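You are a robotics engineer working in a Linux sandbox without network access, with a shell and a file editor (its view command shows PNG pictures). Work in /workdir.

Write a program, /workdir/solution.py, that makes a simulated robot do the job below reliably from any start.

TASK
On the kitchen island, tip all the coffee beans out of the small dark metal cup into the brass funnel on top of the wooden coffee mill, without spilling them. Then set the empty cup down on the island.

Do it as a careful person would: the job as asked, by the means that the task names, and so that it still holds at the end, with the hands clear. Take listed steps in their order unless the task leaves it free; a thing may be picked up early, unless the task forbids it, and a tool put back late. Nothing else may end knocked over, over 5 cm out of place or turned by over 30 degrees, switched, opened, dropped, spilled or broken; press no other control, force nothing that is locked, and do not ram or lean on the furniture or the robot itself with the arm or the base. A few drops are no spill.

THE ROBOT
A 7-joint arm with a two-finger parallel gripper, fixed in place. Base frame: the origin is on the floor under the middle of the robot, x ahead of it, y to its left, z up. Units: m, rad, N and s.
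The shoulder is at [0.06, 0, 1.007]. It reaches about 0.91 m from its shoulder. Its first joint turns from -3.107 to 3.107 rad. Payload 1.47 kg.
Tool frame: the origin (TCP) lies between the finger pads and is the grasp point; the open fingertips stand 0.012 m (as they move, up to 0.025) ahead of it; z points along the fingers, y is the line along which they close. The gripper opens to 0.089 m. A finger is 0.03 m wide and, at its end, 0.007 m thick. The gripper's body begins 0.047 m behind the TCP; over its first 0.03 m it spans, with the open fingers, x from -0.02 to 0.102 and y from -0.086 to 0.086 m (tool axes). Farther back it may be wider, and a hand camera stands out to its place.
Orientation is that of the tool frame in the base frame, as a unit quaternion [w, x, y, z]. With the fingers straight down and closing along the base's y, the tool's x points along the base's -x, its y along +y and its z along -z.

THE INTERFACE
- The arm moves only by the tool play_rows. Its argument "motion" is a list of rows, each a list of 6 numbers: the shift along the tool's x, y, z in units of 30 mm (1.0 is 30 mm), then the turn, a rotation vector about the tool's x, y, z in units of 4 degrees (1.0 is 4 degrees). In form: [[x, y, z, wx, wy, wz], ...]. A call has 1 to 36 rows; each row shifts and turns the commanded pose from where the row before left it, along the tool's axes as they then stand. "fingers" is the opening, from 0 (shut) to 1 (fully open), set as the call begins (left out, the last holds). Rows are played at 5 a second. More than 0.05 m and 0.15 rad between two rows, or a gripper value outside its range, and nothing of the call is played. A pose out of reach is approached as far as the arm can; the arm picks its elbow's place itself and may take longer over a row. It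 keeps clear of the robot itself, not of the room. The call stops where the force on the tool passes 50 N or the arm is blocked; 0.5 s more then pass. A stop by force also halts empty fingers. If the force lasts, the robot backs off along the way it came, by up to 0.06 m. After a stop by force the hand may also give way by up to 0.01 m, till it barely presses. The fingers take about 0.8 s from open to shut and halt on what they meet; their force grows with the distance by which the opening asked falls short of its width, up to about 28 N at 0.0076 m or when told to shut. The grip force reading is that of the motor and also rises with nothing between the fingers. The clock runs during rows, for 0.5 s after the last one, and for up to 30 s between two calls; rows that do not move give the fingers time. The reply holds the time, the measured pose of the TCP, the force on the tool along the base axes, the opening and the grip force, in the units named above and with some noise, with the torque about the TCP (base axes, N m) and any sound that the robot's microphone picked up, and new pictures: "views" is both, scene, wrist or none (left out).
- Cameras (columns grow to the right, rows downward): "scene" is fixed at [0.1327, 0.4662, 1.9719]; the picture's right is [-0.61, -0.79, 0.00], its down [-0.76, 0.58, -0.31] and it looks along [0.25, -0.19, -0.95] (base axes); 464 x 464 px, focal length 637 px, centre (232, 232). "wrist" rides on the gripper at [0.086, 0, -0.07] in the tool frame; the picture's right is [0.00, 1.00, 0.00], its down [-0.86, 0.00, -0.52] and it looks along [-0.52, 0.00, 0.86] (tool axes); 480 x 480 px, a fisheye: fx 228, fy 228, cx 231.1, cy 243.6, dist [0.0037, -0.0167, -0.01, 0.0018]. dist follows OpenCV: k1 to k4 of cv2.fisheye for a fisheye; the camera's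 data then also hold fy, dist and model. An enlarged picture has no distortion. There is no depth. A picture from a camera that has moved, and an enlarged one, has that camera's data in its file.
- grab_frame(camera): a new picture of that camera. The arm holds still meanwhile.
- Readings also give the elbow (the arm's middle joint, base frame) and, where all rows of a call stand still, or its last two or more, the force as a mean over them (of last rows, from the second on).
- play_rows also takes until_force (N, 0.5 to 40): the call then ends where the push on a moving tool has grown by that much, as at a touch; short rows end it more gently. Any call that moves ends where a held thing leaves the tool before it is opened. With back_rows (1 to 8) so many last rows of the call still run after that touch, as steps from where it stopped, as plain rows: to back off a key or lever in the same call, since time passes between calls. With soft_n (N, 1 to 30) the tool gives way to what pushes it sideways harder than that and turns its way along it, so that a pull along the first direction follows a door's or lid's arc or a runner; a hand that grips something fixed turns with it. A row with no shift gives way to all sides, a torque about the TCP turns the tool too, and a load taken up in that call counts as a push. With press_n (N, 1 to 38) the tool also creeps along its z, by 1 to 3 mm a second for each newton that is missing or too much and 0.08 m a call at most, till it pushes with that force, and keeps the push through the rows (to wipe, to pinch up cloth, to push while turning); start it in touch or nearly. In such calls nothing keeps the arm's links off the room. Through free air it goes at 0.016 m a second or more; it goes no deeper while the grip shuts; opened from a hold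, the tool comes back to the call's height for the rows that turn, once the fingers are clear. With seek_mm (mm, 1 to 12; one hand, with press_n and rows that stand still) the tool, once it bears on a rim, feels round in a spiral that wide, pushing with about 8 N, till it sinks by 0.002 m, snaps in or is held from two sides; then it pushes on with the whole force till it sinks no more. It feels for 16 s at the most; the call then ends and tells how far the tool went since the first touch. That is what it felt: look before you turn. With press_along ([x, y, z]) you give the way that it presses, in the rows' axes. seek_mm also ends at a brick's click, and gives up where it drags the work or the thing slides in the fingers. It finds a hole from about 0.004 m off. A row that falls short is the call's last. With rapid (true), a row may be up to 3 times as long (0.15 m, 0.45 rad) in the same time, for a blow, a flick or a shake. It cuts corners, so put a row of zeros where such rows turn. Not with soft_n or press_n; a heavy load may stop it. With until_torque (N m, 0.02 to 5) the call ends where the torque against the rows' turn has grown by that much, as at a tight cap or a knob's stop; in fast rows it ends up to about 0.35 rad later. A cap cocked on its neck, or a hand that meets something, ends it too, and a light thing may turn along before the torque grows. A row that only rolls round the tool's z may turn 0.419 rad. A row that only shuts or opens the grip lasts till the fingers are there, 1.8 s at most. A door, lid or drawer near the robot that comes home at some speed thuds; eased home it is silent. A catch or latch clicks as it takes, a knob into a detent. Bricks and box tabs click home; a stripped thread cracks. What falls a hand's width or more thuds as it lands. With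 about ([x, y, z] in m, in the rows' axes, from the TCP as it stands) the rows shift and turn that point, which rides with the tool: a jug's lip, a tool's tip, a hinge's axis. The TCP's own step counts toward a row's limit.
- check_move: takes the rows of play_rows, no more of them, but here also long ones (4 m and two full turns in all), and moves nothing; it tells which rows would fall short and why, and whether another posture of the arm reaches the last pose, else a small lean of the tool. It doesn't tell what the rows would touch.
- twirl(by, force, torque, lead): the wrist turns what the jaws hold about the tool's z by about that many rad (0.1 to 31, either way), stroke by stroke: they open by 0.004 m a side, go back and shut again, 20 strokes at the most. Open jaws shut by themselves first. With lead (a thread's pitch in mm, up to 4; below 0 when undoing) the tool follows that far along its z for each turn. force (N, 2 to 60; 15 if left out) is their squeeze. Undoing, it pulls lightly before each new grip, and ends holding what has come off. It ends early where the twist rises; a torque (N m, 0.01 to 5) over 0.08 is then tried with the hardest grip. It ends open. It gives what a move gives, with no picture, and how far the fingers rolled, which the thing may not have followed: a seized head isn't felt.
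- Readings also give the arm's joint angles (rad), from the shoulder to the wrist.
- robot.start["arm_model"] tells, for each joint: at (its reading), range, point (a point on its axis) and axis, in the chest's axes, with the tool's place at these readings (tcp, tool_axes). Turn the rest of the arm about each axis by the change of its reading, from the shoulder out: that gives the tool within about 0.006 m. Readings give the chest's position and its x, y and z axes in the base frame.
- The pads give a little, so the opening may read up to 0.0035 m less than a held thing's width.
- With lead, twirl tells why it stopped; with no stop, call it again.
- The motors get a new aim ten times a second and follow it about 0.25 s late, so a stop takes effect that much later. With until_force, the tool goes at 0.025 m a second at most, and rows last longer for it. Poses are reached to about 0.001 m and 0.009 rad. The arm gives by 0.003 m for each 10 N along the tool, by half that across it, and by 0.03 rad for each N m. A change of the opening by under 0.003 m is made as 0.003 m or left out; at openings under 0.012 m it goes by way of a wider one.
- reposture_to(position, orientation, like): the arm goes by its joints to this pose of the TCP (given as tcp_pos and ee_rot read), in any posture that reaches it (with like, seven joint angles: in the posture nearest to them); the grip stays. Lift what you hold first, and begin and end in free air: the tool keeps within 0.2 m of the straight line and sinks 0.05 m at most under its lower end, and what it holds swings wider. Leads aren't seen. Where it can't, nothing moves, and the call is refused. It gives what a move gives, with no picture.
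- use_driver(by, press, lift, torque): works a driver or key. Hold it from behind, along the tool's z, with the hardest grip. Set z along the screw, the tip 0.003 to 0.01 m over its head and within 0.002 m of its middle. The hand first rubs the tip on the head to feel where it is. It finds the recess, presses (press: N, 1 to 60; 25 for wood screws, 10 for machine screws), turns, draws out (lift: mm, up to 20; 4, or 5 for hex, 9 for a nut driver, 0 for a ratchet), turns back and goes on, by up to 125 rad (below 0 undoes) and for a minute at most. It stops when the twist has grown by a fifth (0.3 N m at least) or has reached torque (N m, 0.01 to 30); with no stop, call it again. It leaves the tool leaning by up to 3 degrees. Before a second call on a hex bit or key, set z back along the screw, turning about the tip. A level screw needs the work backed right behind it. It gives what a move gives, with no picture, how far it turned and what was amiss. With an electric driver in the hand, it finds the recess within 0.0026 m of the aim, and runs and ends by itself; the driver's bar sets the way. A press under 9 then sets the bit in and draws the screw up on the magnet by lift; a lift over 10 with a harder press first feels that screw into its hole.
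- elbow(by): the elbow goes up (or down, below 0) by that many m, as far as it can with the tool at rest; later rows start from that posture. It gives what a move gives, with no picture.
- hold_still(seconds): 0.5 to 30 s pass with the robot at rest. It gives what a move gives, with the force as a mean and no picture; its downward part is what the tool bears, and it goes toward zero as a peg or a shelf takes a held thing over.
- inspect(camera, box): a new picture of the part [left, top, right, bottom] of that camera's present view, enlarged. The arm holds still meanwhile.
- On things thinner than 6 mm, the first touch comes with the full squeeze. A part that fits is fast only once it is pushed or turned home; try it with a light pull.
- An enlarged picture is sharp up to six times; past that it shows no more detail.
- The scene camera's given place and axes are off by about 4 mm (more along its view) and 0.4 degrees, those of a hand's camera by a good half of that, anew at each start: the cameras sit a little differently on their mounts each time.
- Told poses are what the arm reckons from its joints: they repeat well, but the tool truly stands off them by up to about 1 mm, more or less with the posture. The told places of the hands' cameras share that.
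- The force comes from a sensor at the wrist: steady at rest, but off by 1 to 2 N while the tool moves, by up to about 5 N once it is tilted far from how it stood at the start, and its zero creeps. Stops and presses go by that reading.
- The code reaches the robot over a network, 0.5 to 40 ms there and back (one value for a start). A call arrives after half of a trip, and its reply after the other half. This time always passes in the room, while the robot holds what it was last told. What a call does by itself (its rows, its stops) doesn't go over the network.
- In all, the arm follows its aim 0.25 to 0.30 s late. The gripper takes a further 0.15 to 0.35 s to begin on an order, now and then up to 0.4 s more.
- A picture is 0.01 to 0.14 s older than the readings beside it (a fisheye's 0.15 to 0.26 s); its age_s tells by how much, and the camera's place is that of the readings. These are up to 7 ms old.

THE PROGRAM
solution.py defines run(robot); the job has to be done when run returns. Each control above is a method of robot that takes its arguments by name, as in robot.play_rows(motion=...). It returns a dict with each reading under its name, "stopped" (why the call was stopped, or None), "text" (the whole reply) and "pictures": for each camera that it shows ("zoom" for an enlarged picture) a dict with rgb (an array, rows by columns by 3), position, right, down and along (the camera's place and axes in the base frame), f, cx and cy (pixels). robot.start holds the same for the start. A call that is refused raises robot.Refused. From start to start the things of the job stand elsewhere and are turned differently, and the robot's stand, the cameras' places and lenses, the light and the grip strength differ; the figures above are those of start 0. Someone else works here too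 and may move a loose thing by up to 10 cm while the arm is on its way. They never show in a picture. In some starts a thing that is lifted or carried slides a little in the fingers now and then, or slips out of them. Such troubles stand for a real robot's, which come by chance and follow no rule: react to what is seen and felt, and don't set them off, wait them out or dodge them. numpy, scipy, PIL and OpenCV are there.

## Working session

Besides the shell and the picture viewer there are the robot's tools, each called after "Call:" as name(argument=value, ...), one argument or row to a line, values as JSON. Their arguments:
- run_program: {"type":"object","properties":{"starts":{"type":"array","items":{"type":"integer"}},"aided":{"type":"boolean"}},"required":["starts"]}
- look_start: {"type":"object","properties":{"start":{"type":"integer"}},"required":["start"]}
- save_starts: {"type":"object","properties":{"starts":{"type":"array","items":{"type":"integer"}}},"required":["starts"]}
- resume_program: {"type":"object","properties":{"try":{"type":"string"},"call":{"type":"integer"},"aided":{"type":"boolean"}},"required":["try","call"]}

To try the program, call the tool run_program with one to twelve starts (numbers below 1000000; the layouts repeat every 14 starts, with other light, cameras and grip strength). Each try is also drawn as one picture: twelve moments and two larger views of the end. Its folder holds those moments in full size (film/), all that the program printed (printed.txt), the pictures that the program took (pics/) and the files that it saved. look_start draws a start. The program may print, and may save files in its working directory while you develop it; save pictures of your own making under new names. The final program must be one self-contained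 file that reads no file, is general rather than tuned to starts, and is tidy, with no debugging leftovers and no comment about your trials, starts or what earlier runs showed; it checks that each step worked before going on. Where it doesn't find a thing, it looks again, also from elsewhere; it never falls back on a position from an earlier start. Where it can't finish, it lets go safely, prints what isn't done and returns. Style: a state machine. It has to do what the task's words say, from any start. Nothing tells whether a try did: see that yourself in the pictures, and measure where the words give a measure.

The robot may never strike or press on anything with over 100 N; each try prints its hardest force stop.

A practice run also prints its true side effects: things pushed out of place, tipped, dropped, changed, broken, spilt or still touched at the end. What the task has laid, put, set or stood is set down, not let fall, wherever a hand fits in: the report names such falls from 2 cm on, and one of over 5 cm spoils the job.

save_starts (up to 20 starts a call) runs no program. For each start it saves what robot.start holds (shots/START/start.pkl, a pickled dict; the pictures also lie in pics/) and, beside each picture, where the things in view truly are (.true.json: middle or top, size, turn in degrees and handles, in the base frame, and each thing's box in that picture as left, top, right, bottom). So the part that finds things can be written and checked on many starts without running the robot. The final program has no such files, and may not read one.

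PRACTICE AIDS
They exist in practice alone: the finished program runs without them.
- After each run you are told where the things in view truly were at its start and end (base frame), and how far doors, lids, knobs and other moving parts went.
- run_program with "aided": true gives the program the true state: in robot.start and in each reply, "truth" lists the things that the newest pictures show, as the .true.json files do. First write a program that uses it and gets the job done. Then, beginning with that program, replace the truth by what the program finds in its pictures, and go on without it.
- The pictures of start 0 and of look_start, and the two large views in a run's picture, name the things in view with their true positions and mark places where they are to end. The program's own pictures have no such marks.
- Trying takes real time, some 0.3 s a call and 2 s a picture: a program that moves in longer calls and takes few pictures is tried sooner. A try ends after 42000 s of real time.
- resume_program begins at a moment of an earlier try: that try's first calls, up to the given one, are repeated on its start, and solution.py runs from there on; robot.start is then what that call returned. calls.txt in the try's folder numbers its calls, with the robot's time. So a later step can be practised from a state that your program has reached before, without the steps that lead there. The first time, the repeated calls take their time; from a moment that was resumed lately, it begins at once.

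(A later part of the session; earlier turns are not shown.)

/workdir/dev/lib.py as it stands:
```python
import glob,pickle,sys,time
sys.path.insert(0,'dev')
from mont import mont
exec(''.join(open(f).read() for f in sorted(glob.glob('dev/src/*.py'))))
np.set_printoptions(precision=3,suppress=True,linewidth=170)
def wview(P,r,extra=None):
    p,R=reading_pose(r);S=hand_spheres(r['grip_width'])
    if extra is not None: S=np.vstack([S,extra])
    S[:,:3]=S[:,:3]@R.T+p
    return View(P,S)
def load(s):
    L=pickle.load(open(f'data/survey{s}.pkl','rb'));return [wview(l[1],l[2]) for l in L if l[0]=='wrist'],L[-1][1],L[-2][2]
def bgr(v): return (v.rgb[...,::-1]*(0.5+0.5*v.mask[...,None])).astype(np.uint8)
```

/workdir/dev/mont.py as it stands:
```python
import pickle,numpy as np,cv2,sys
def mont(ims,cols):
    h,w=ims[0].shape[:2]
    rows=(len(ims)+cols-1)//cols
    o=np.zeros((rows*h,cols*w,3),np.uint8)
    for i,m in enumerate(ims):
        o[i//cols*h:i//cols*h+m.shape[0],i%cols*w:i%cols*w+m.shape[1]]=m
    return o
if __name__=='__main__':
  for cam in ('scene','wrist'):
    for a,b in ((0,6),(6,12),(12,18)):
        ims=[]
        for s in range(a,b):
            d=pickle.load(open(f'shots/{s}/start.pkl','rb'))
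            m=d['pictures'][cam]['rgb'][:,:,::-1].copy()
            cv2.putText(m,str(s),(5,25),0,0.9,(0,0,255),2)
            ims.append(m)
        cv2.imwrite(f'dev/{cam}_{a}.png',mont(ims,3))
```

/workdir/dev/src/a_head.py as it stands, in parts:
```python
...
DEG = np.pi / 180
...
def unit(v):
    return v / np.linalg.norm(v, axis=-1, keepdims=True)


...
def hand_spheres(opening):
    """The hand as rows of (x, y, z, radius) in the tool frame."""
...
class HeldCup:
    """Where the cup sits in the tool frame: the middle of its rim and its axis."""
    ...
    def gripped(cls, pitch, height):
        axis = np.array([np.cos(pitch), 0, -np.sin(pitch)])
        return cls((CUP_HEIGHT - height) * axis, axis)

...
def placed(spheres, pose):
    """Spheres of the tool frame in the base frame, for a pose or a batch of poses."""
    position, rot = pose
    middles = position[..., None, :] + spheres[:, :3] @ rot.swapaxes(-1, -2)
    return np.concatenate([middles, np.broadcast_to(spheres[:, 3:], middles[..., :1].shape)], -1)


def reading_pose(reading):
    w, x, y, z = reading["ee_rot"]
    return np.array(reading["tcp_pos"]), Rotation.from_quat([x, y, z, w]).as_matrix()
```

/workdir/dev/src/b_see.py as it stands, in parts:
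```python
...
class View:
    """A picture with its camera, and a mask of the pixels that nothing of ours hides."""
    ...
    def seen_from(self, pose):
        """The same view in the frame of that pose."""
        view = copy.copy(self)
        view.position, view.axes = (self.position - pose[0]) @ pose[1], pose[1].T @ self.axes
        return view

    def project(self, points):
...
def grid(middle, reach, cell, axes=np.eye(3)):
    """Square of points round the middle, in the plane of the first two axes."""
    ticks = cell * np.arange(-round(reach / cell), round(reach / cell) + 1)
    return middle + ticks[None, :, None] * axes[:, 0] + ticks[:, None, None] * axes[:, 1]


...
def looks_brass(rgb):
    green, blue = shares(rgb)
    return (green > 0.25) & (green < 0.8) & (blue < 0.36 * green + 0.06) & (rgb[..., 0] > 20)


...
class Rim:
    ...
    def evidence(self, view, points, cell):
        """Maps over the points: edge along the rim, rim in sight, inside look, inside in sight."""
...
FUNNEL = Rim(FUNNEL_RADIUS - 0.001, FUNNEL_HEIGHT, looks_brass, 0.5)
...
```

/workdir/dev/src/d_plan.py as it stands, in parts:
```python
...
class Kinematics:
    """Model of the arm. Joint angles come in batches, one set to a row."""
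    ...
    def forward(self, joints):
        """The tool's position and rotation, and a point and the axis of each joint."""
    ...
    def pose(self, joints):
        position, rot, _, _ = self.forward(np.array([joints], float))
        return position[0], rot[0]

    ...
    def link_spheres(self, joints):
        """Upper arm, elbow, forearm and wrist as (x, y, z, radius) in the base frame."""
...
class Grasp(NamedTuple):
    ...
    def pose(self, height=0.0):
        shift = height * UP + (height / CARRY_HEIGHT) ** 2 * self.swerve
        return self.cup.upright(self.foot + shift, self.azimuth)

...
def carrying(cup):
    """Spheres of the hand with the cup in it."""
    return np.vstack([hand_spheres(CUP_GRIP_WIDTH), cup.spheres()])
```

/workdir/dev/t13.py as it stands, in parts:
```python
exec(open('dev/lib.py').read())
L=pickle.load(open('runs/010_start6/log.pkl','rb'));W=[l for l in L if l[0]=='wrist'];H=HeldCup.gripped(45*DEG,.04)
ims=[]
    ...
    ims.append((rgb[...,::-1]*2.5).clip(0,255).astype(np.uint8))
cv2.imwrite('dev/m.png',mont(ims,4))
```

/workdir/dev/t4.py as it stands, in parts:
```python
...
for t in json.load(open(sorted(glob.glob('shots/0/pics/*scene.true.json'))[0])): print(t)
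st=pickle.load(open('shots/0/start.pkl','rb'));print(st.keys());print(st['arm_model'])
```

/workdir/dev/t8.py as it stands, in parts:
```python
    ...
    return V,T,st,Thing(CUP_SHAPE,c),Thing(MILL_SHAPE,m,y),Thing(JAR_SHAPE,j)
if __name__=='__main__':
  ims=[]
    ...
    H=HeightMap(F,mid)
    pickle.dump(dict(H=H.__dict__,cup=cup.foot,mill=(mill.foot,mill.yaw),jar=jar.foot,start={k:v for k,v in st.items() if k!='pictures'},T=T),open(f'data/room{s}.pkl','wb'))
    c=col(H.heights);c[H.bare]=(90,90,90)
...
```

```bash
cd /workdir && for r in 017_start0 017_start4; do echo "#### $r"; cat runs/$r/printed.txt; cat runs/$r/debug.txt | cut -c1-200 | head -90; ls runs/$r runs/$r/pics | head -20; done
```

```text
#### 017_start0
approach: the mill is no longer where it was
approach: the mill is no longer where it was
approach: the mill is no longer where it was
approach: the mill is no longer where it was
approach: the mill is no longer where it was
Not done: the cup was not seen to be emptied into the funnel.
== prepare t 0.0 q [ 0.716  0.11  -0.052  0.661  0.007  2.372 -2.475]
   find cup 1 scene [0.314, 0.5848] score 0.98
   find funnel 1 scene [0.443, 0.3318] score 0.78
== survey t 9.5 q [ 1.016 -0.745  0.093  2.058  0.145  1.052 -0.108]
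   find funnel 10 fish [0.4433, 0.3271] score 0.70
   find cup 10 fish [0.3139, 0.5812] score 0.90
   find jar 10 fish [0.2295, 0.5816] score 0.33
   find funnel 1 scene [0.4433, 0.3331] score 0.78
== approach t 58.9 q [ 1.122 -0.578  0.171  2.042  0.19   0.888 -0.129]
   plan Grasp rank 0 cost 12.84 foot [0.314 0.581 0.9  ] e 77 rim 0.009 az +75 (0.086, array([-0.04 , -0.092, -0.   ])) gap 0.011 strain 0.22
   find cup 1 fish [0.3139, 0.5814] score 0.97
   find funnel 1 scene None score 0.35
== recover t 74.9 q [ 1.211  0.431 -0.209  1.147  0.314  1.546 -1.454]
== survey t 78.2 q [ 1.197  0.26  -0.194  1.121  0.281  1.731 -1.401]
   find funnel 10 fish [0.4419, 0.3271] score 0.69
   find cup 10 fish [0.3133, 0.5798] score 0.91
   find jar 10 fish [0.2292, 0.5822] score 0.34
   find funnel 1 scene [0.4429, 0.3331] score 0.76
== approach t 131.3 q [ 1.119 -0.578  0.175  2.042  0.18   0.888 -0.129]
   plan Grasp rank 0 cost 12.58 foot [0.313 0.58  0.9  ] e 77 rim 0.009 az +75 (0.086, array([-0.04 , -0.092, -0.   ])) gap 0.012 strain 0.23
   find cup 1 fish [0.3133, 0.5817] score 0.97
   find funnel 1 scene None score 0.35
== recover t 147.2 q [ 1.206  0.433 -0.199  1.143  0.302  1.55  -1.44 ]
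== survey t 150.5 q [ 1.187  0.257 -0.18   1.127  0.276  1.73  -1.41 ]
   find funnel 10 fish [0.4434, 0.3274] score 0.71
   find cup 10 fish [0.313, 0.58] score 0.90
   find jar 10 fish [0.2287, 0.5824] score 0.32
   find funnel 1 scene [0.4434, 0.3334] score 0.78
== approach t 203.8 q [ 1.134 -0.574  0.161  2.042  0.185  0.887 -0.131]
   plan Grasp rank 0 cost 12.55 foot [0.313 0.58  0.9  ] e 77 rim 0.009 az +75 (0.086, array([-0.04 , -0.092, -0.   ])) gap 0.012 strain 0.23
   find cup 1 fish [0.3146, 0.582] score 0.96
   find funnel 1 scene None score 0.34
== recover t 220.4 q [ 1.169  0.431 -0.147  1.141  0.283  1.546 -1.436]
== survey t 223.7 q [ 1.194  0.269 -0.195  1.105  0.284  1.74  -1.408]
   find funnel 10 fish [0.4436, 0.3271] score 0.70
   find cup 10 fish [0.3132, 0.5799] score 0.90
   find jar 10 fish [0.2291, 0.5823] score 0.34
   find funnel 1 scene [0.4436, 0.3331] score 0.78
== approach t 276.6 q [ 1.129 -0.574  0.164  2.04   0.18   0.888 -0.129]
   plan Grasp rank 0 cost 12.58 foot [0.313 0.58  0.9  ] e 77 rim 0.009 az +75 (0.086, array([-0.04 , -0.092, -0.   ])) gap 0.012 strain 0.23
   find cup 1 fish [0.3132, 0.5818] score 0.97
   find funnel 1 scene None score 0.37
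== recover t 292.5 q [ 1.21   0.426 -0.202  1.152  0.309  1.539 -1.454]
== survey t 295.9 q [ 1.192  0.265 -0.187  1.11   0.279  1.738 -1.408]
   find funnel 10 fish [0.4421, 0.3268] score 0.68
   find cup 10 fish [0.3135, 0.5797] score 0.89
   find jar 10 fish [0.2292, 0.5821] score 0.33
   find funnel 1 scene [0.4441, 0.3328] score 0.78
== approach t 350.1 q [ 1.133 -0.572  0.161  2.037  0.18   0.894 -0.131]
   plan Grasp rank 0 cost 12.56 foot [0.314 0.58  0.9  ] e 77 rim 0.009 az +75 (0.086, array([-0.04 , -0.092, -0.   ])) gap 0.012 strain 0.23
   find cup 1 fish [0.3135, 0.5816] score 0.97
   find funnel 1 scene None score 0.35
== recover t 365.9 q [ 1.169  0.422 -0.143  1.155  0.281  1.534 -1.438]
== survey t 369.3 q [ 1.152  0.253 -0.129  1.129  0.257  1.721 -1.393]
   find funnel 10 fish [0.442, 0.327] score 0.69
   find cup 10 fish [0.3131, 0.5799] score 0.90
   find jar 10 fish [0.2289, 0.5823] score 0.34
   find funnel 1 scene [0.444, 0.333] score 0.78
== approach t 420.2 q [ 1.121 -0.578  0.169  2.044  0.187  0.888 -0.138]
== give_up t 420.2 q [ 1.121 -0.578  0.169  2.044  0.187  0.888 -0.138]
runs/017_start0:
calls.txt
debug.txt
film
film.png
log.pkl
pics
printed.txt
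solution.py

runs/017_start0/pics:
000_scene.json
000_scene.png
000_wrist.json
000_wrist.png
007_wrist.json
007_wrist.png
009_wrist.json
009_wrist.png
011_wrist.json
#### 017_start4
pour: the funnel is no longer where it was
survey: the mill or the cup was not found
survey: the mill or the cup was not found
survey: the mill or the cup was not found
survey: the mill or the cup was not found
survey: the mill or the cup was not found
survey: the mill or the cup was not found
survey: the mill or the cup was not found
survey: the mill or the cup was not found
give_up: no free way was found
Not done: the cup was not seen to be emptied into the funnel.
Not done: the cup was not seen standing on the island at the end.
== prepare t 0.0 q [ 1.094 -0.232 -0.361  1.037 -0.112  2.32  -2.48 ]
   find cup 1 scene [0.3568, 0.6478] score 0.96
   find funnel 1 scene [0.5178, 0.4508] score 0.84
== survey t 9.6 q [ 1.161 -0.74   0.019  2.058  0.037  1.044 -0.024]
   find funnel 10 fish [0.525, 0.4553] score 0.58
   find cup 10 fish [0.3632, 0.6539] score 0.77
   find jar 10 fish [0.2779, 0.6859] score 0.28
   find funnel 1 scene [0.519, 0.4493] score 0.82
== approach t 57.7 q [ 1.29  -0.571  0.066  2.053  0.07   0.867 -0.052]
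   plan Grasp rank 0 cost 10.02 foot [0.363 0.654 0.9  ] e 56 rim 0.009 az +45 (0.086, array([-0.042, -0.091, -0.   ])) gap 0.007 strain 0.18
   find funnel 1 scene [0.519, 0.4513] score 0.82
   find cup 1 fish [0.3612, 0.6499] score 0.95
   find funnel 1 scene [0.519, 0.4513] score 0.82
   find cup 1 fish [0.3612, 0.6487] score 0.98
   find funnel 1 scene [0.519, 0.4493] score 0.82
   find cup 1 fish [0.3612, 0.6487] score 0.99
== grip t 83.0 q [ 1.251  0.639 -0.319  1.374  0.833  0.92  -1.337]
   find cup 1 fish [0.3612, 0.6472] score 0.92
== lift t 86.6 q [ 1.251  0.637 -0.319  1.374  0.833  0.92  -1.337]
   find funnel 1 scene [0.519, 0.4493] score 0.81
   held [2.4 0.  5.5] depth 0.0145
== aim t 93.2 q [ 1.29   0.239 -0.393  1.319  0.604  1.3   -1.08 ]
   plan Pour rank 0 cost 4.06 foot [0.523 0.45  0.9  ] e 56 rim 0.015 az -60 (np.float64(0.5585053606381855), 0.006) gap 0.015 strain 0.60
== pour t 103.8 q [ 1.361  0.311 -0.545  1.257 -0.382  1.363  1.168]
   find funnel 1 fish [0.5215, 0.4532] score 0.84
   held [3.2 0.  5.5] depth 0.02
   find funnel 1 fish [0.521, 0.4532] score 0.77
   held [ 0.   0.  -0.5] depth 0.0195
== check_empty t 146.0 q [ 1.363  0.314 -0.546  1.269 -0.38   1.351  1.176]
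   held [-1.6  0.   5.5] depth 0.025
   beans mm2 118
== aim t 147.7 q [ 1.363  0.316 -0.546  1.267 -0.38   1.351  1.175]
   plan Pour rank 0 cost 5.91 foot [0.521 0.453 0.9  ] e 56 rim 0.025 az -60 (np.float64(0.7853981633974483), 0.006) gap 0.009 strain 0.64
== pour t 149.1 q [ 1.368  0.302 -0.543  1.3   -0.389  1.33   1.182]
   find funnel 1 fish [0.521, 0.4527] score 0.51
   held [-0.   0.  -0.5] depth 0.0245
   find funnel 1 fish [0.521, 0.4527] score 0.56
   held [-0.  0. -2.] depth 0.0225
== check_empty t 192.3 q [ 1.34   0.305 -0.515  1.279 -0.386  1.346  1.176]
   held [1.6 0.  1. ] depth 0.0235
   beans mm2 169
== aim t 194.0 q [ 1.342  0.302 -0.515  1.283 -0.389  1.344  1.176]
   plan Pour rank 0 cost 6.41 foot [0.521 0.453 0.9  ] e 56 rim 0.024 az -60 (np.float64(0.7853981633974483), 0.006) gap 0.008 strain 0.64
== pour t 195.4 q [ 1.347  0.298 -0.517  1.299 -0.405  1.332  1.183]
   find funnel 1 fish None score 0.49
== recover t 202.5 q [ 1.223  0.344 -0.438  1.257 -0.44   1.285 -0.079]
== survey t 206.9 q [ 1.353  0.304 -0.529  1.292 -0.394  1.335  1.18 ]
   find funnel 10 fish None score 0.47
   find funnel 10 fish None score 0.47
   find funnel 10 fish None score 0.48
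== recover t 291.0 q [ 2.258 -0.49  -0.405  1.819 -0.318  1.192  0.23 ]
== survey t 291.0 q [ 2.258 -0.49  -0.405  1.819 -0.318  1.192  0.23 ]
   find funnel 10 fish None score 0.47
   find funnel 10 fish None score 0.47
   find funnel 10 fish None score 0.47
== recover t 377.9 q [ 2.496 -0.539 -0.534  1.799 -0.463  1.248  0.33 ]
== survey t 377.9 q [ 2.496 -0.539 -0.534  1.799 -0.463  1.248  0.33 ]
   find funnel 10 fish None score 0.47
   find funnel 10 fish None score 0.48
   find funnel 10 fish None score 0.47
== recover t 463.9 q [ 2.649 -0.592 -0.609  1.791 -0.56   1.29   0.401]
== survey t 463.9 q [ 2.649 -0.592 -0.609  1.791 -0.56   1.29   0.401]
   find funnel 10 fish None score 0.47
   find funnel 10 fish None score 0.47
   follow dq 0.14 pred [ 2.786 -0.651 -0.657  1.784 -0.661  1.342  0.459] got [ 2.641 -0.593 -0.602  1.801 -0.569  1.281  0.398] None [0.5, 0.2, -1.8] [0.0294, 0.4498, 1.2695]
   find funnel 10 fish None score 0.48
== recover t 550.2 q [ 2.641 -0.592 -0.6    1.799 -0.569  1.281  0.4  ]
== survey t 550.2 q [ 2.641 -0.592 -0.6    1.799 -0.569  1.281  0.4  ]
   find funnel 10 fish None score 0.47
   find funnel 10 fish None score 0.48
   follow dq 0.13 pred [ 2.794 -0.655 -0.66   1.783 -0.668  1.346  0.463] got [ 2.665 -0.599 -0.616  1.789 -0.569  1.295  0.396] None [0.6, 0.1, -1.9] [0.0286, 0.4489, 1.2702]
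   find funnel 10 fish None score 0.47
== recover t 636.7 q [ 2.667 -0.6   -0.616  1.791 -0.569  1.295  0.396]
== survey t 636.7 q [ 2.667 -0.6   -0.616  1.791 -0.569  1.295  0.396]
   find funnel 10 fish None score 0.47
   find funnel 10 fish None score 0.48
   follow dq 0.10 pred [ 2.748 -0.779 -0.474  1.795 -0.682  1.53   0.516] got [ 2.644 -0.745 -0.447  1.801 -0.614  1.487  0.464] None [0.7, 0.1, -1.8] [0.0338, 0.3782, 1.3001]
   follow dq 0.14 pred [ 2.793 -0.654 -0.659  1.783 -0.667  1.346  0.462] got [ 2.658 -0.595 -0.611  1.792 -0.569  1.292  0.393] None [0.3, -0.1, -2.1] [0.0282, 0.4495, 1.2694]
   find funnel 10 fish None score 0.48
== recover t 724.6 q [ 2.656 -0.595 -0.611  1.792 -0.569  1.292  0.393]
== survey t 724.6 q [ 2.656 -0.595 -0.611  1.792 -0.569  1.292  0.393]
   find funnel 10 fish None score 0.47
   find funnel 10 fish None score 0.47
   follow dq 0.14 pred [ 2.794 -0.655 -0.66   1.783 -0.667  1.346  0.463] got [ 2.651 -0.595 -0.607  1.792 -0.562  1.292  0.393] None [0.4, -0.3, -2.5] [0.0284, 0.4485, 1.2699]
   find funnel 10 fish None score 0.47
== recover t 811.9 q [ 2.651 -0.595 -0.607  1.794 -0.564  1.292  0.393]
== survey t 811.9 q [ 2.651 -0.595 -0.607  1.794 -0.564  1.292  0.393]
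   find funnel 10 fish None score 0.47
   find funnel 10 fish None score 0.47
   follow dq 0.14 pred [ 2.785 -0.651 -0.657  1.784 -0.661  1.342  0.458] got [ 2.646 -0.59  -0.607  1.791 -0.562  1.29   0.396] None [-0.4, 0.0, -2.1] [0.0295, 0.4496, 1.2701]
runs/017_start4:
calls.txt
debug.txt
film
film.png
log.pkl
pics
printed.txt
solution.py

runs/017_start4/pics:
000_scene.json
000_scene.png
000_wrist.json
000_wrist.png
007_wrist.json
007_wrist.png
009_wrist.json
009_wrist.png
011_wrist.json
```

```bash
cd /workdir && cat > dev/t14.py <<'EOF'
exec(open('dev/lib.py').read())
L=pickle.load(open(sys.argv[1]+'/log.pkl','rb'))
ims=[]
for _,r,rim,axis,pours in L:
    cup=HeldCup(rim,axis)
    v=View(r['pictures']['wrist']).seen_from(reading_pose(r))
    im=v.rgb[...,::-1].astype(np.uint8).copy()
    cv2.putText(im,'t%.0f p%d'%(r['t'],pours),(5,20),0,0.6,(0,0,255),2)
    ims.append(im)
cv2.imwrite('dev/m.png',mont(ims,4))
EOF
python3 dev/t14.py runs/017_start4; ls runs/017_start0/pics | grep scene.png | head -5
```

```text
000_scene.png
029_scene.png
035_scene.png
039_scene.png
069_scene.png
```

View /workdir/dev/m.png

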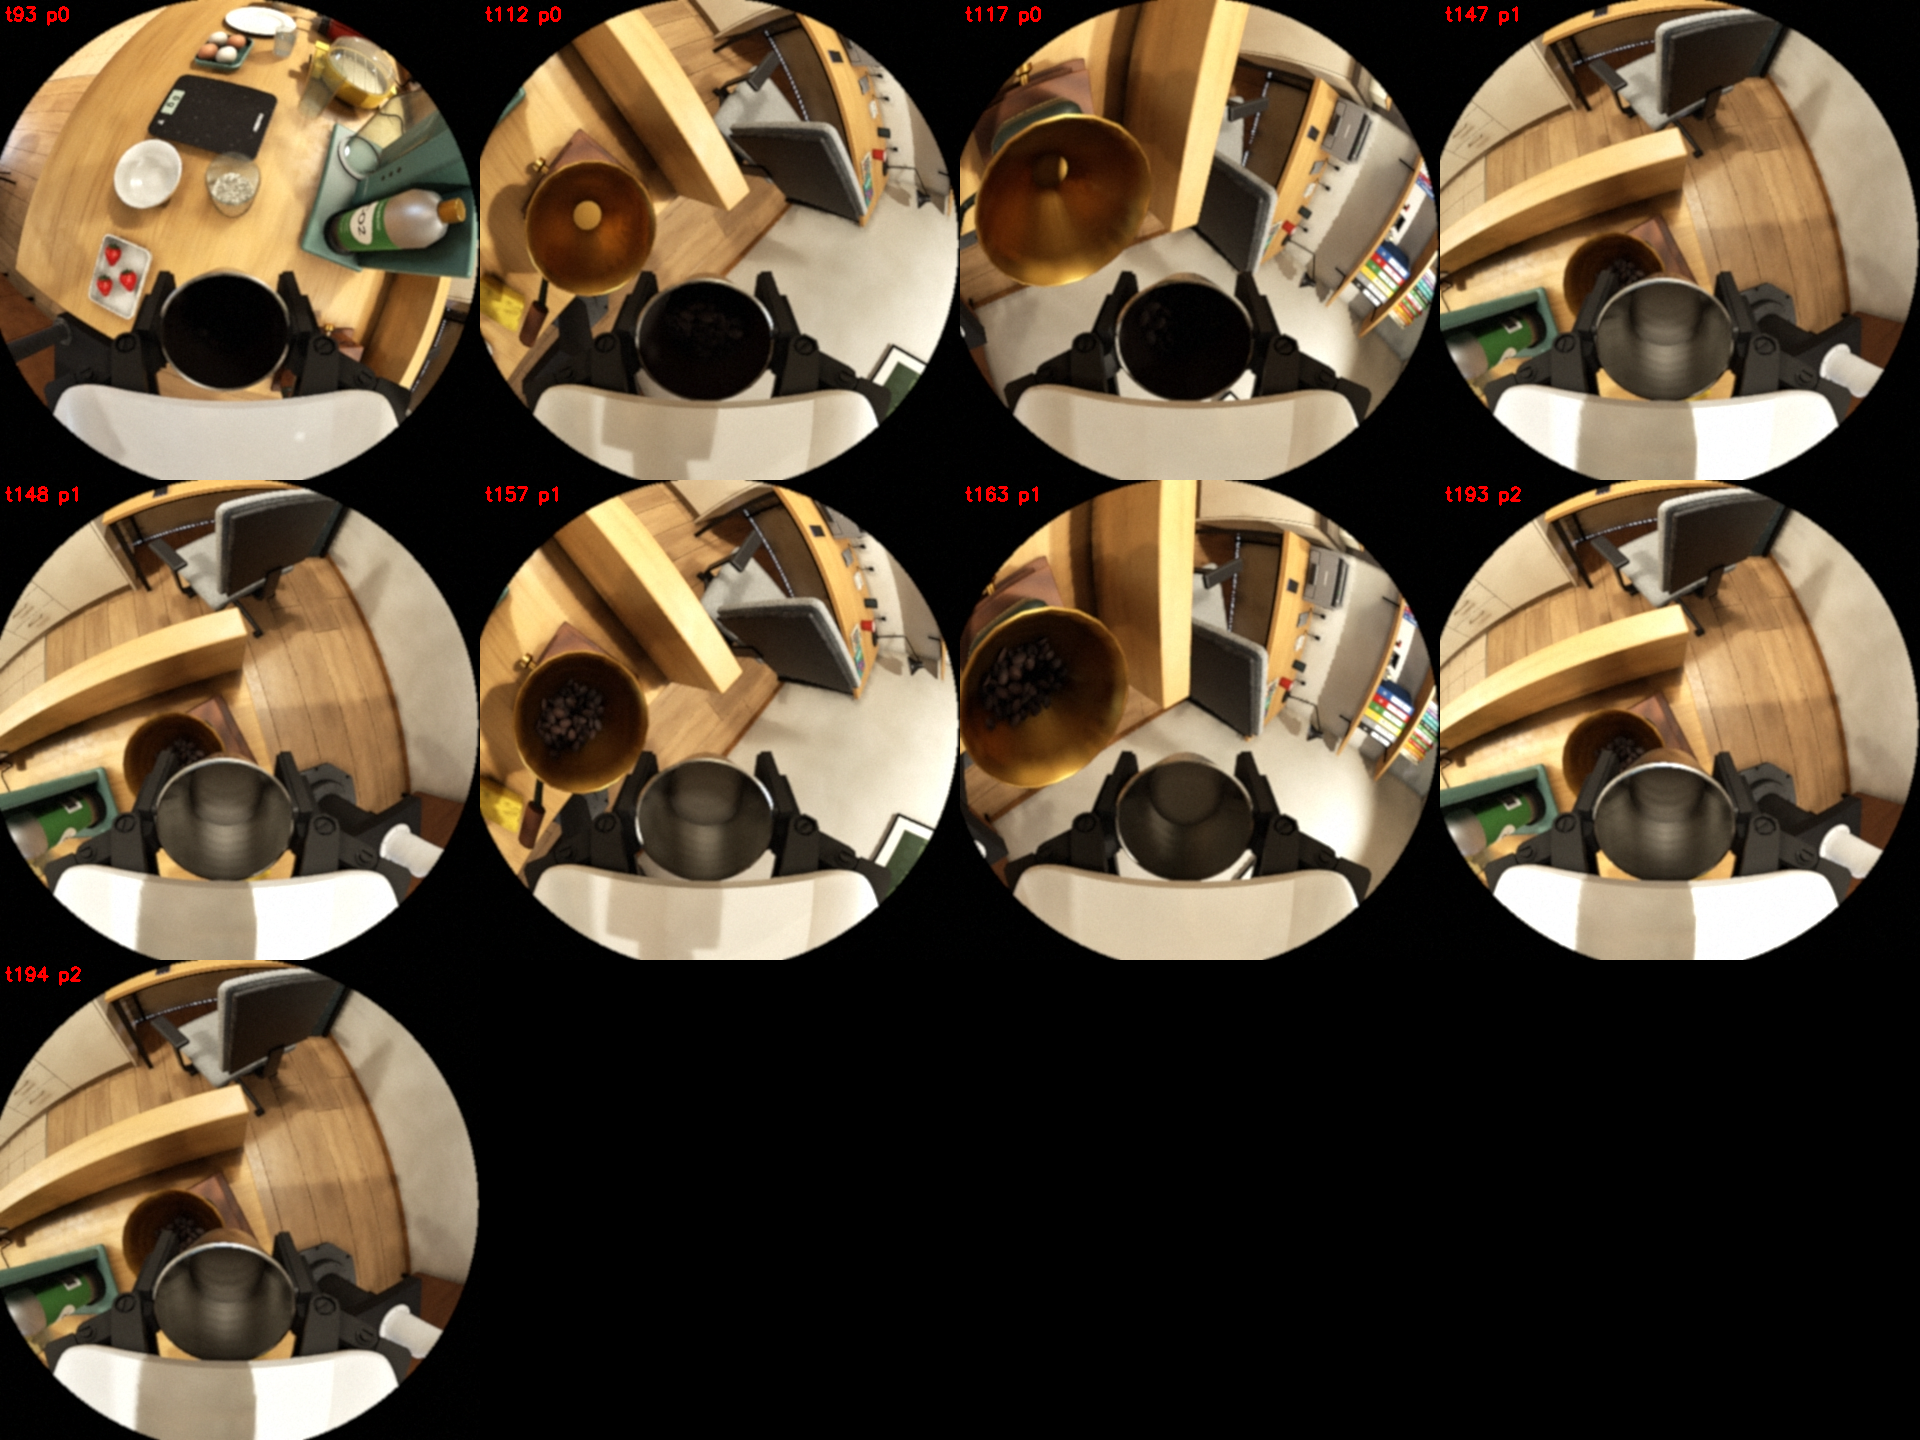

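```bash
cd /workdir && python3 - <<'EOF'
import cv2,numpy as np
a=[cv2.resize(cv2.imread('runs/017_start0/pics/%03d_scene.png'%i),(800,800),interpolation=cv2.INTER_CUBIC) for i in (29,35)]
cv2.imwrite('dev/m.png',np.hstack(a))
EOF
cat runs/017_start0/pics/035_scene.json; sed -n 28,40p runs/017_start0/calls.txt | cut -c1-200; cat dev/t5.py
```

```text
{"position": [0.1327, 0.4662, 1.9719], "right": [-0.6067, -0.7949, 0.0], "down": [-0.7556, 0.5767, -0.3105], "along": [0.2468, -0.1884, -0.9506], "f": 637.0, "cx": 232.0, "cy": 232.0, "age_s": 0.057}28 67.3 s play_rows
29 68.1 s play_rows
30 73.3 s play_rows
31 74.1 s play_rows
32 74.9 s play_rows
33 76.1 s play_rows
34 78.2 s play_rows
35 78.4 s check_move
36 84.9 s play_rows
37 85.9 s play_rows
38 87.5 s play_rows
39 88.2 s play_rows
40 89.4 s play_rows
exec(open('dev/lib.py').read())
def two(K,views,mid,reach,cell):
    pts=grid(mid,reach+K.radius,cell);e,s,l,i=sum(K.evidence(v,pts,cell) for v in views);fl=.35*len(views)
    return pts,e/np.maximum(s,fl),l/np.maximum(i,fl)
def rep(K,views,mid,reach,cell,c):
    pts,e,l=two(K,views,np.array([*mid[:2],.9+K.height]),reach,cell);d=np.linalg.norm(pts[...,:2]-c[:2],axis=-1);sc=e*l**3
    sc[np.linalg.norm(pts[...,:2]-mid[:2],axis=-1)>reach]=0
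    b=np.where(d<0.02,sc,0);k=np.unravel_index(b.argmax(),b.shape);o=np.where(d>0.02,sc,0);j=np.unravel_index(o.argmax(),o.shape)
    return '%.2f (%.2f %.2f) err %s other %.2f (%.2f %.2f) %s'%(b[k],e[k],l[k],((pts[k][:2]-c[:2])*1000).round(),o[j],e[j],l[j],(pts[j][:2]-c[:2]).round(2))
for s in range(14):
    V,T,st=load(s);c=np.array(T['bean cup']['centre']);m=np.array(T['coffee mill']['centre']);j=np.array(T['rice jar']['centre']);t=time.time()
    print(s,rep(FUNNEL,V,c,.35,.003,m),'|',rep(JAR,V,c,.3,.003,j),round(time.time()-t,1))
```

View /workdir/dev/m.png

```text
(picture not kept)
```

```bash
cd /workdir && ls data shots | head -60; cat > dev/t15.py <<'EOF'
exec(open('dev/lib.py').read())
import json
def pic(f):
    d=json.load(open(f[:-4]+'.json')); d['rgb']=cv2.imread(f)[...,::-1]; return d
def overlay(f,K,q,S=800):
    v=View(pic(f)); im=cv2.resize(cv2.imread(f),(S,S),interpolation=cv2.INTER_CUBIC); k=S/464
    sp=np.vstack([K.link_spheres(np.array([q]))[0], placed(hand_spheres(0.086),K.pose(q))[-20:]])
    for *m,r in sp:
        m=np.array(m); c=v.project(m)*k; d=(m-v.position)@v.axes[:,2]
        cv2.circle(im,tuple(c.round().astype(int)),int(k*v.data['f']*r/d),(0,0,255),1)
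    _,_,P,A=K.forward(np.array([q]))
    for i in range(7):
        a=v.project(P[0,i])*k; b=v.project(P[0,i]+0.1*A[0,i])*k
        cv2.arrowedLine(im,tuple(a.round().astype(int)),tuple(b.round().astype(int)),(255,0,0),2); cv2.putText(im,str(i),tuple(b.round().astype(int)),0,0.7,(255,0,0),2)
    return im
if __name__=='__main__':
    st=pickle.load(open('shots/0/start.pkl','rb')); K=Kinematics(st)
    print(K.points,K.axes)
    ims=[overlay('runs/017_start0/pics/035_scene.png',K,[1.211,0.431,-0.209,1.147,0.314,1.546,-1.454]),
         overlay('runs/017_start0/pics/029_scene.png',K,[1.122,-0.578,0.171,2.042,0.19,0.888,-0.129])]
    cv2.imwrite('dev/m.png',np.hstack(ims))
EOF
python3 dev/t15.py
```

```text
data:
h0.pkl
h1.pkl
h10.pkl
h11.pkl
h12.pkl
h13.pkl
h2.pkl
h3.pkl
h4.pkl
h5.pkl
h6.pkl
h7.pkl
h8.pkl
h9.pkl
room0.pkl
room1.pkl
room10.pkl
room11.pkl
room12.pkl
room13.pkl
room2.pkl
room3.pkl
room4.pkl
room5.pkl
room6.pkl
room7.pkl
room8.pkl
room9.pkl
survey0.pkl
survey1.pkl
survey10.pkl
survey11.pkl
survey12.pkl
survey13.pkl
survey2.pkl
survey3.pkl
survey4.pkl
survey5.pkl
survey6.pkl
survey7.pkl
survey8.pkl
survey9.pkl

shots:
0
1
10
11
12
13
14
15
16
17
18
19
2
3
4
[[0.06  0.    1.007]
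 [0.06  0.    1.007]
 [0.084 0.021 1.298]
 [0.125 0.053 1.293]
 [0.269 0.167 1.592]
 [0.269 0.167 1.592]
 [0.328 0.214 1.495]] [[ 0.     0.     1.   ]
 [-0.656  0.755  0.   ]
 [ 0.083  0.072  0.994]
 [-0.615  0.788 -0.006]
 [ 0.547  0.432  0.717]
 [-0.619  0.785 -0.001]
 [-0.    -0.001 -1.   ]]
```

View /workdir/dev/m.png

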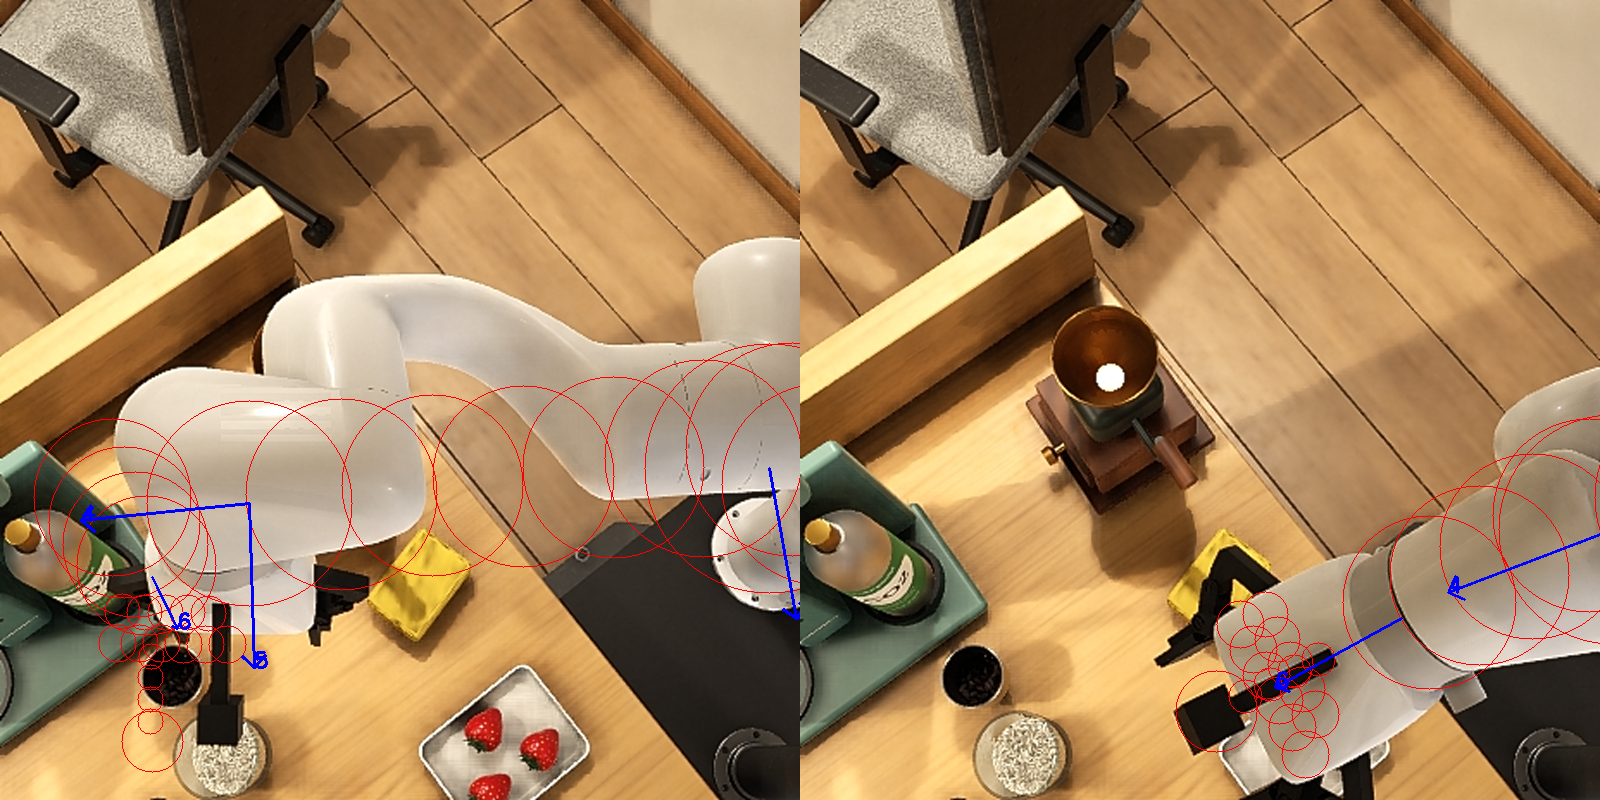

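```bash
cd /workdir && ls runs/017_start0/pics | grep png | head -22 | tr '\n' ' '; sed -i "s#pics/035_scene.png#pics/039_scene.png#" dev/t15.py && python3 dev/t15.py >/dev/null
```

```text
000_scene.png 000_wrist.png 007_wrist.png 009_wrist.png 011_wrist.png 014_wrist.png 016_wrist.png 018_wrist.png 021_wrist.png 023_wrist.png 025_wrist.png 028_wrist.png 029_scene.png 034_wrist.png 035_scene.png 038_wrist.png 039_scene.png 047_wrist.png 049_wrist.png 052_wrist.png 054_wrist.png 057_wrist.png 
```

View /workdir/dev/m.png

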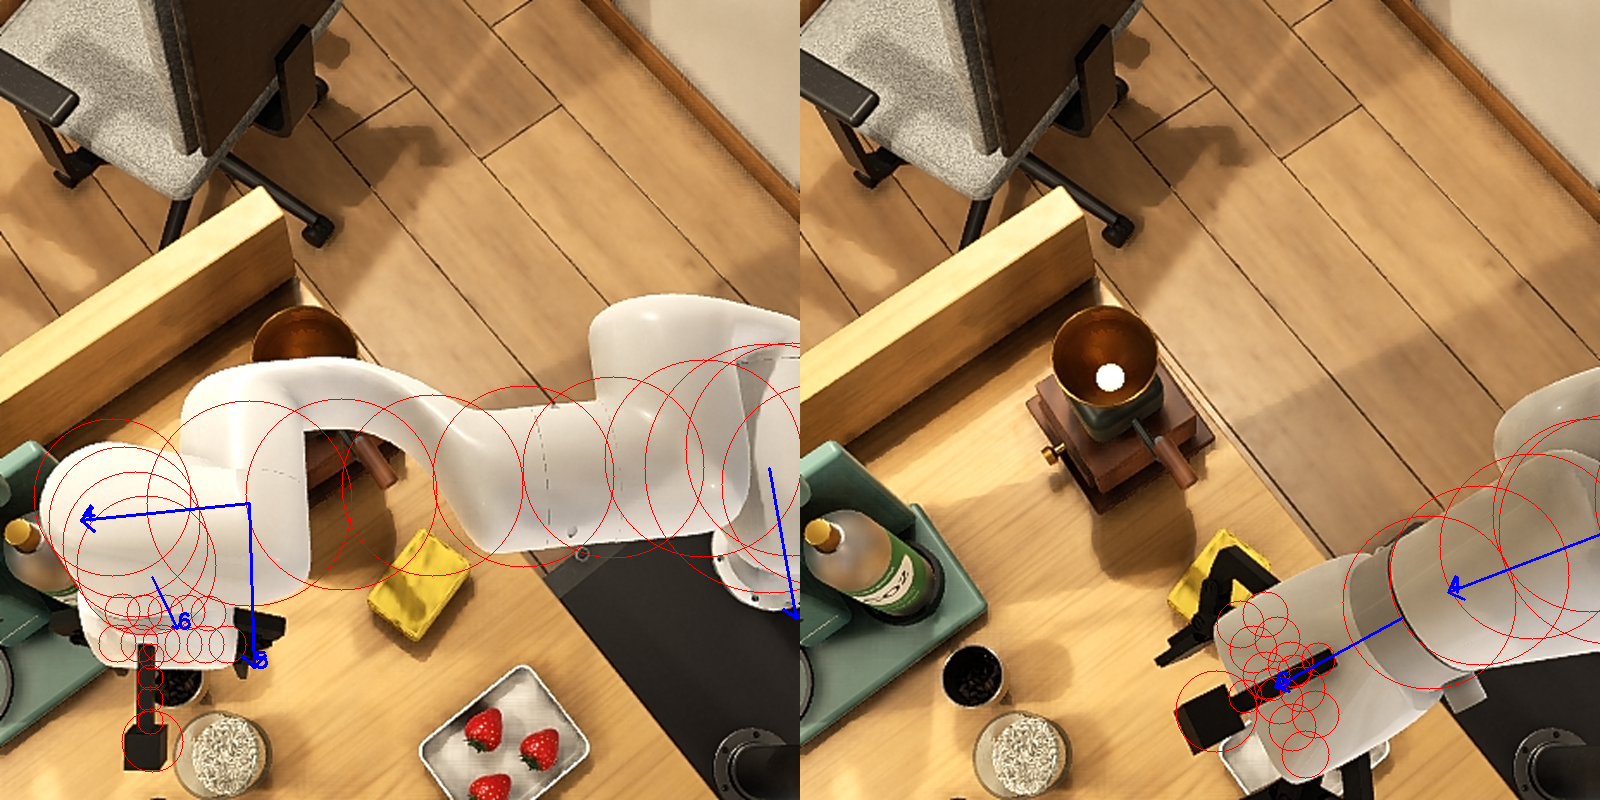

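```bash
cd /workdir && cat > dev/t16.py <<'EOF'
exec(open('dev/lib.py').read())
import json
CAM=np.column_stack([[0,1,0],unit(np.array([-0.86,0,-0.52])),unit(np.array([-0.52,0,0.86]))])
def pic(f):
    d=json.load(open(f[:-4]+'.json')); d['rgb']=cv2.imread(f)[...,::-1]; return d
def runview(f,cup=None,opening=0.055):
    P=pic(f); R=np.column_stack([P[k] for k in ('right','down','along')])@CAM.T; p=np.array(P['position'])-R@[0.086,0,-0.07]
    return View(P,placed(carrying(cup) if cup else hand_spheres(opening),(p,R)))
def two(K,views,mid,reach,cell):
    pts=grid(mid,reach+K.radius,cell);e,s,l,i=sum(K.evidence(v,pts,cell) for v in views);fl=.35*len(views)
    return pts,e/np.maximum(s,fl),l/np.maximum(i,fl)
def rep(K,views,mid,reach,cell,c,sat):
    pts,e,l=two(K,views,np.array([*mid[:2],.9+K.height]),reach,cell);d=np.linalg.norm(pts[...,:2]-c[:2],axis=-1);sc=e*np.minimum(1,l/sat)
    sc[np.linalg.norm(pts[...,:2]-mid[:2],axis=-1)>reach]=0
    b=np.where(d<0.02,sc,0);k=np.unravel_index(b.argmax(),b.shape);o=np.where(d>0.02,sc,0);j=np.unravel_index(o.argmax(),o.shape)
    return '%.2f (%.2f %.2f) err %s other %.2f (%.2f %.2f) %s'%(b[k],e[k],l[k],((pts[k][:2]-c[:2])*1000).round(),o[j],e[j],l[j],(pts[j][:2]-c[:2]).round(2))
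if __name__=='__main__':
  for s in range(14):
    V,T,st=load(s);c=np.array(T['bean cup']['centre']);m=np.array(T['coffee mill']['centre'])
    print(s,rep(FUNNEL,V,c,.45,.003,m,0.7))
  fs=sorted(glob.glob('runs/017_start4/pics/*_wrist.png')); print([f[-13:-10] for f in fs[:60]])
  cup=HeldCup.gripped(56*DEG,0.036)
  V=[runview(f,cup) for f in fs[30:40]]; m=np.array([0.521,0.453,0.9])
  print('beans',rep(FUNNEL,V,m,.45,.003,m,0.7))
  cv2.imwrite('dev/m.png',mont([bgr(v) for v in V[::2]]+[bgr(v)*looks_brass(v.rgb)[...,None] for v in V[::2]],5))
EOF
python3 dev/t16.py
```

```text
0 0.75 (0.75 0.95) err [ 1. -1.] other 0.32 (0.32 0.83) [-0.02 -0.  ]
1 0.76 (0.76 0.99) err [ 3. -2.] other 0.29 (0.29 0.93) [0.02 0.  ]
2 0.75 (0.75 0.97) err [ 3. -0.] other 0.31 (0.31 0.84) [-0.01  0.02]
3 0.82 (0.82 0.97) err [5. 2.] other 0.33 (0.33 0.94) [0.02 0.01]
4 0.68 (0.68 0.99) err [1. 2.] other 0.26 (0.26 0.90) [-0.02  0.  ]
5 0.71 (0.71 0.97) err [2. 1.] other 0.29 (0.29 0.84) [-0.01  0.02]
6 0.74 (0.74 0.98) err [4. 0.] other 0.31 (0.31 0.86) [-0.02  0.  ]
7 0.74 (0.74 0.95) err [2. 2.] other 0.31 (0.31 0.78) [-0.01  0.03]
8 0.77 (0.77 0.98) err [4. 0.] other 0.29 (0.29 0.89) [0.01 0.02]
9 0.74 (0.74 0.95) err [-4. -1.] other 0.32 (0.32 0.84) [-0.02 -0.01]
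10 0.72 (0.72 0.98) err [-1. -1.] other 0.31 (0.31 0.88) [-0.02 -0.01]
11 0.76 (0.76 0.99) err [3. 4.] other 0.33 (0.33 0.88) [-0.01  0.02]
12 0.76 (0.76 0.99) err [-2.  1.] other 0.32 (0.32 0.89) [-0.02  0.  ]
13 0.61 (0.61 0.99) err [2. 2.] other 0.31 (0.31 0.94) [-0.02 -0.01]
['000', '007', '009', '011', '014', '016', '018', '021', '023', '025', '028', '034', '038', '041', '044', '048', '051', '059', '060', '062', '064', '074', '075', '080', '082', '084', '085', '095', '096', '100', '106', '109', '111', '113', '115', '117', '119', '122', '124', '126', '131', '133', '135', '137', '139', '141', '144', '146', '148', '150', '155', '157', '159', '161', '163', '165', '168', '170', '172', '174']
beans 0.72 (0.72 0.77) err [6. 3.] other 0.27 (0.27 0.79) [ 0.02 -0.01]
```

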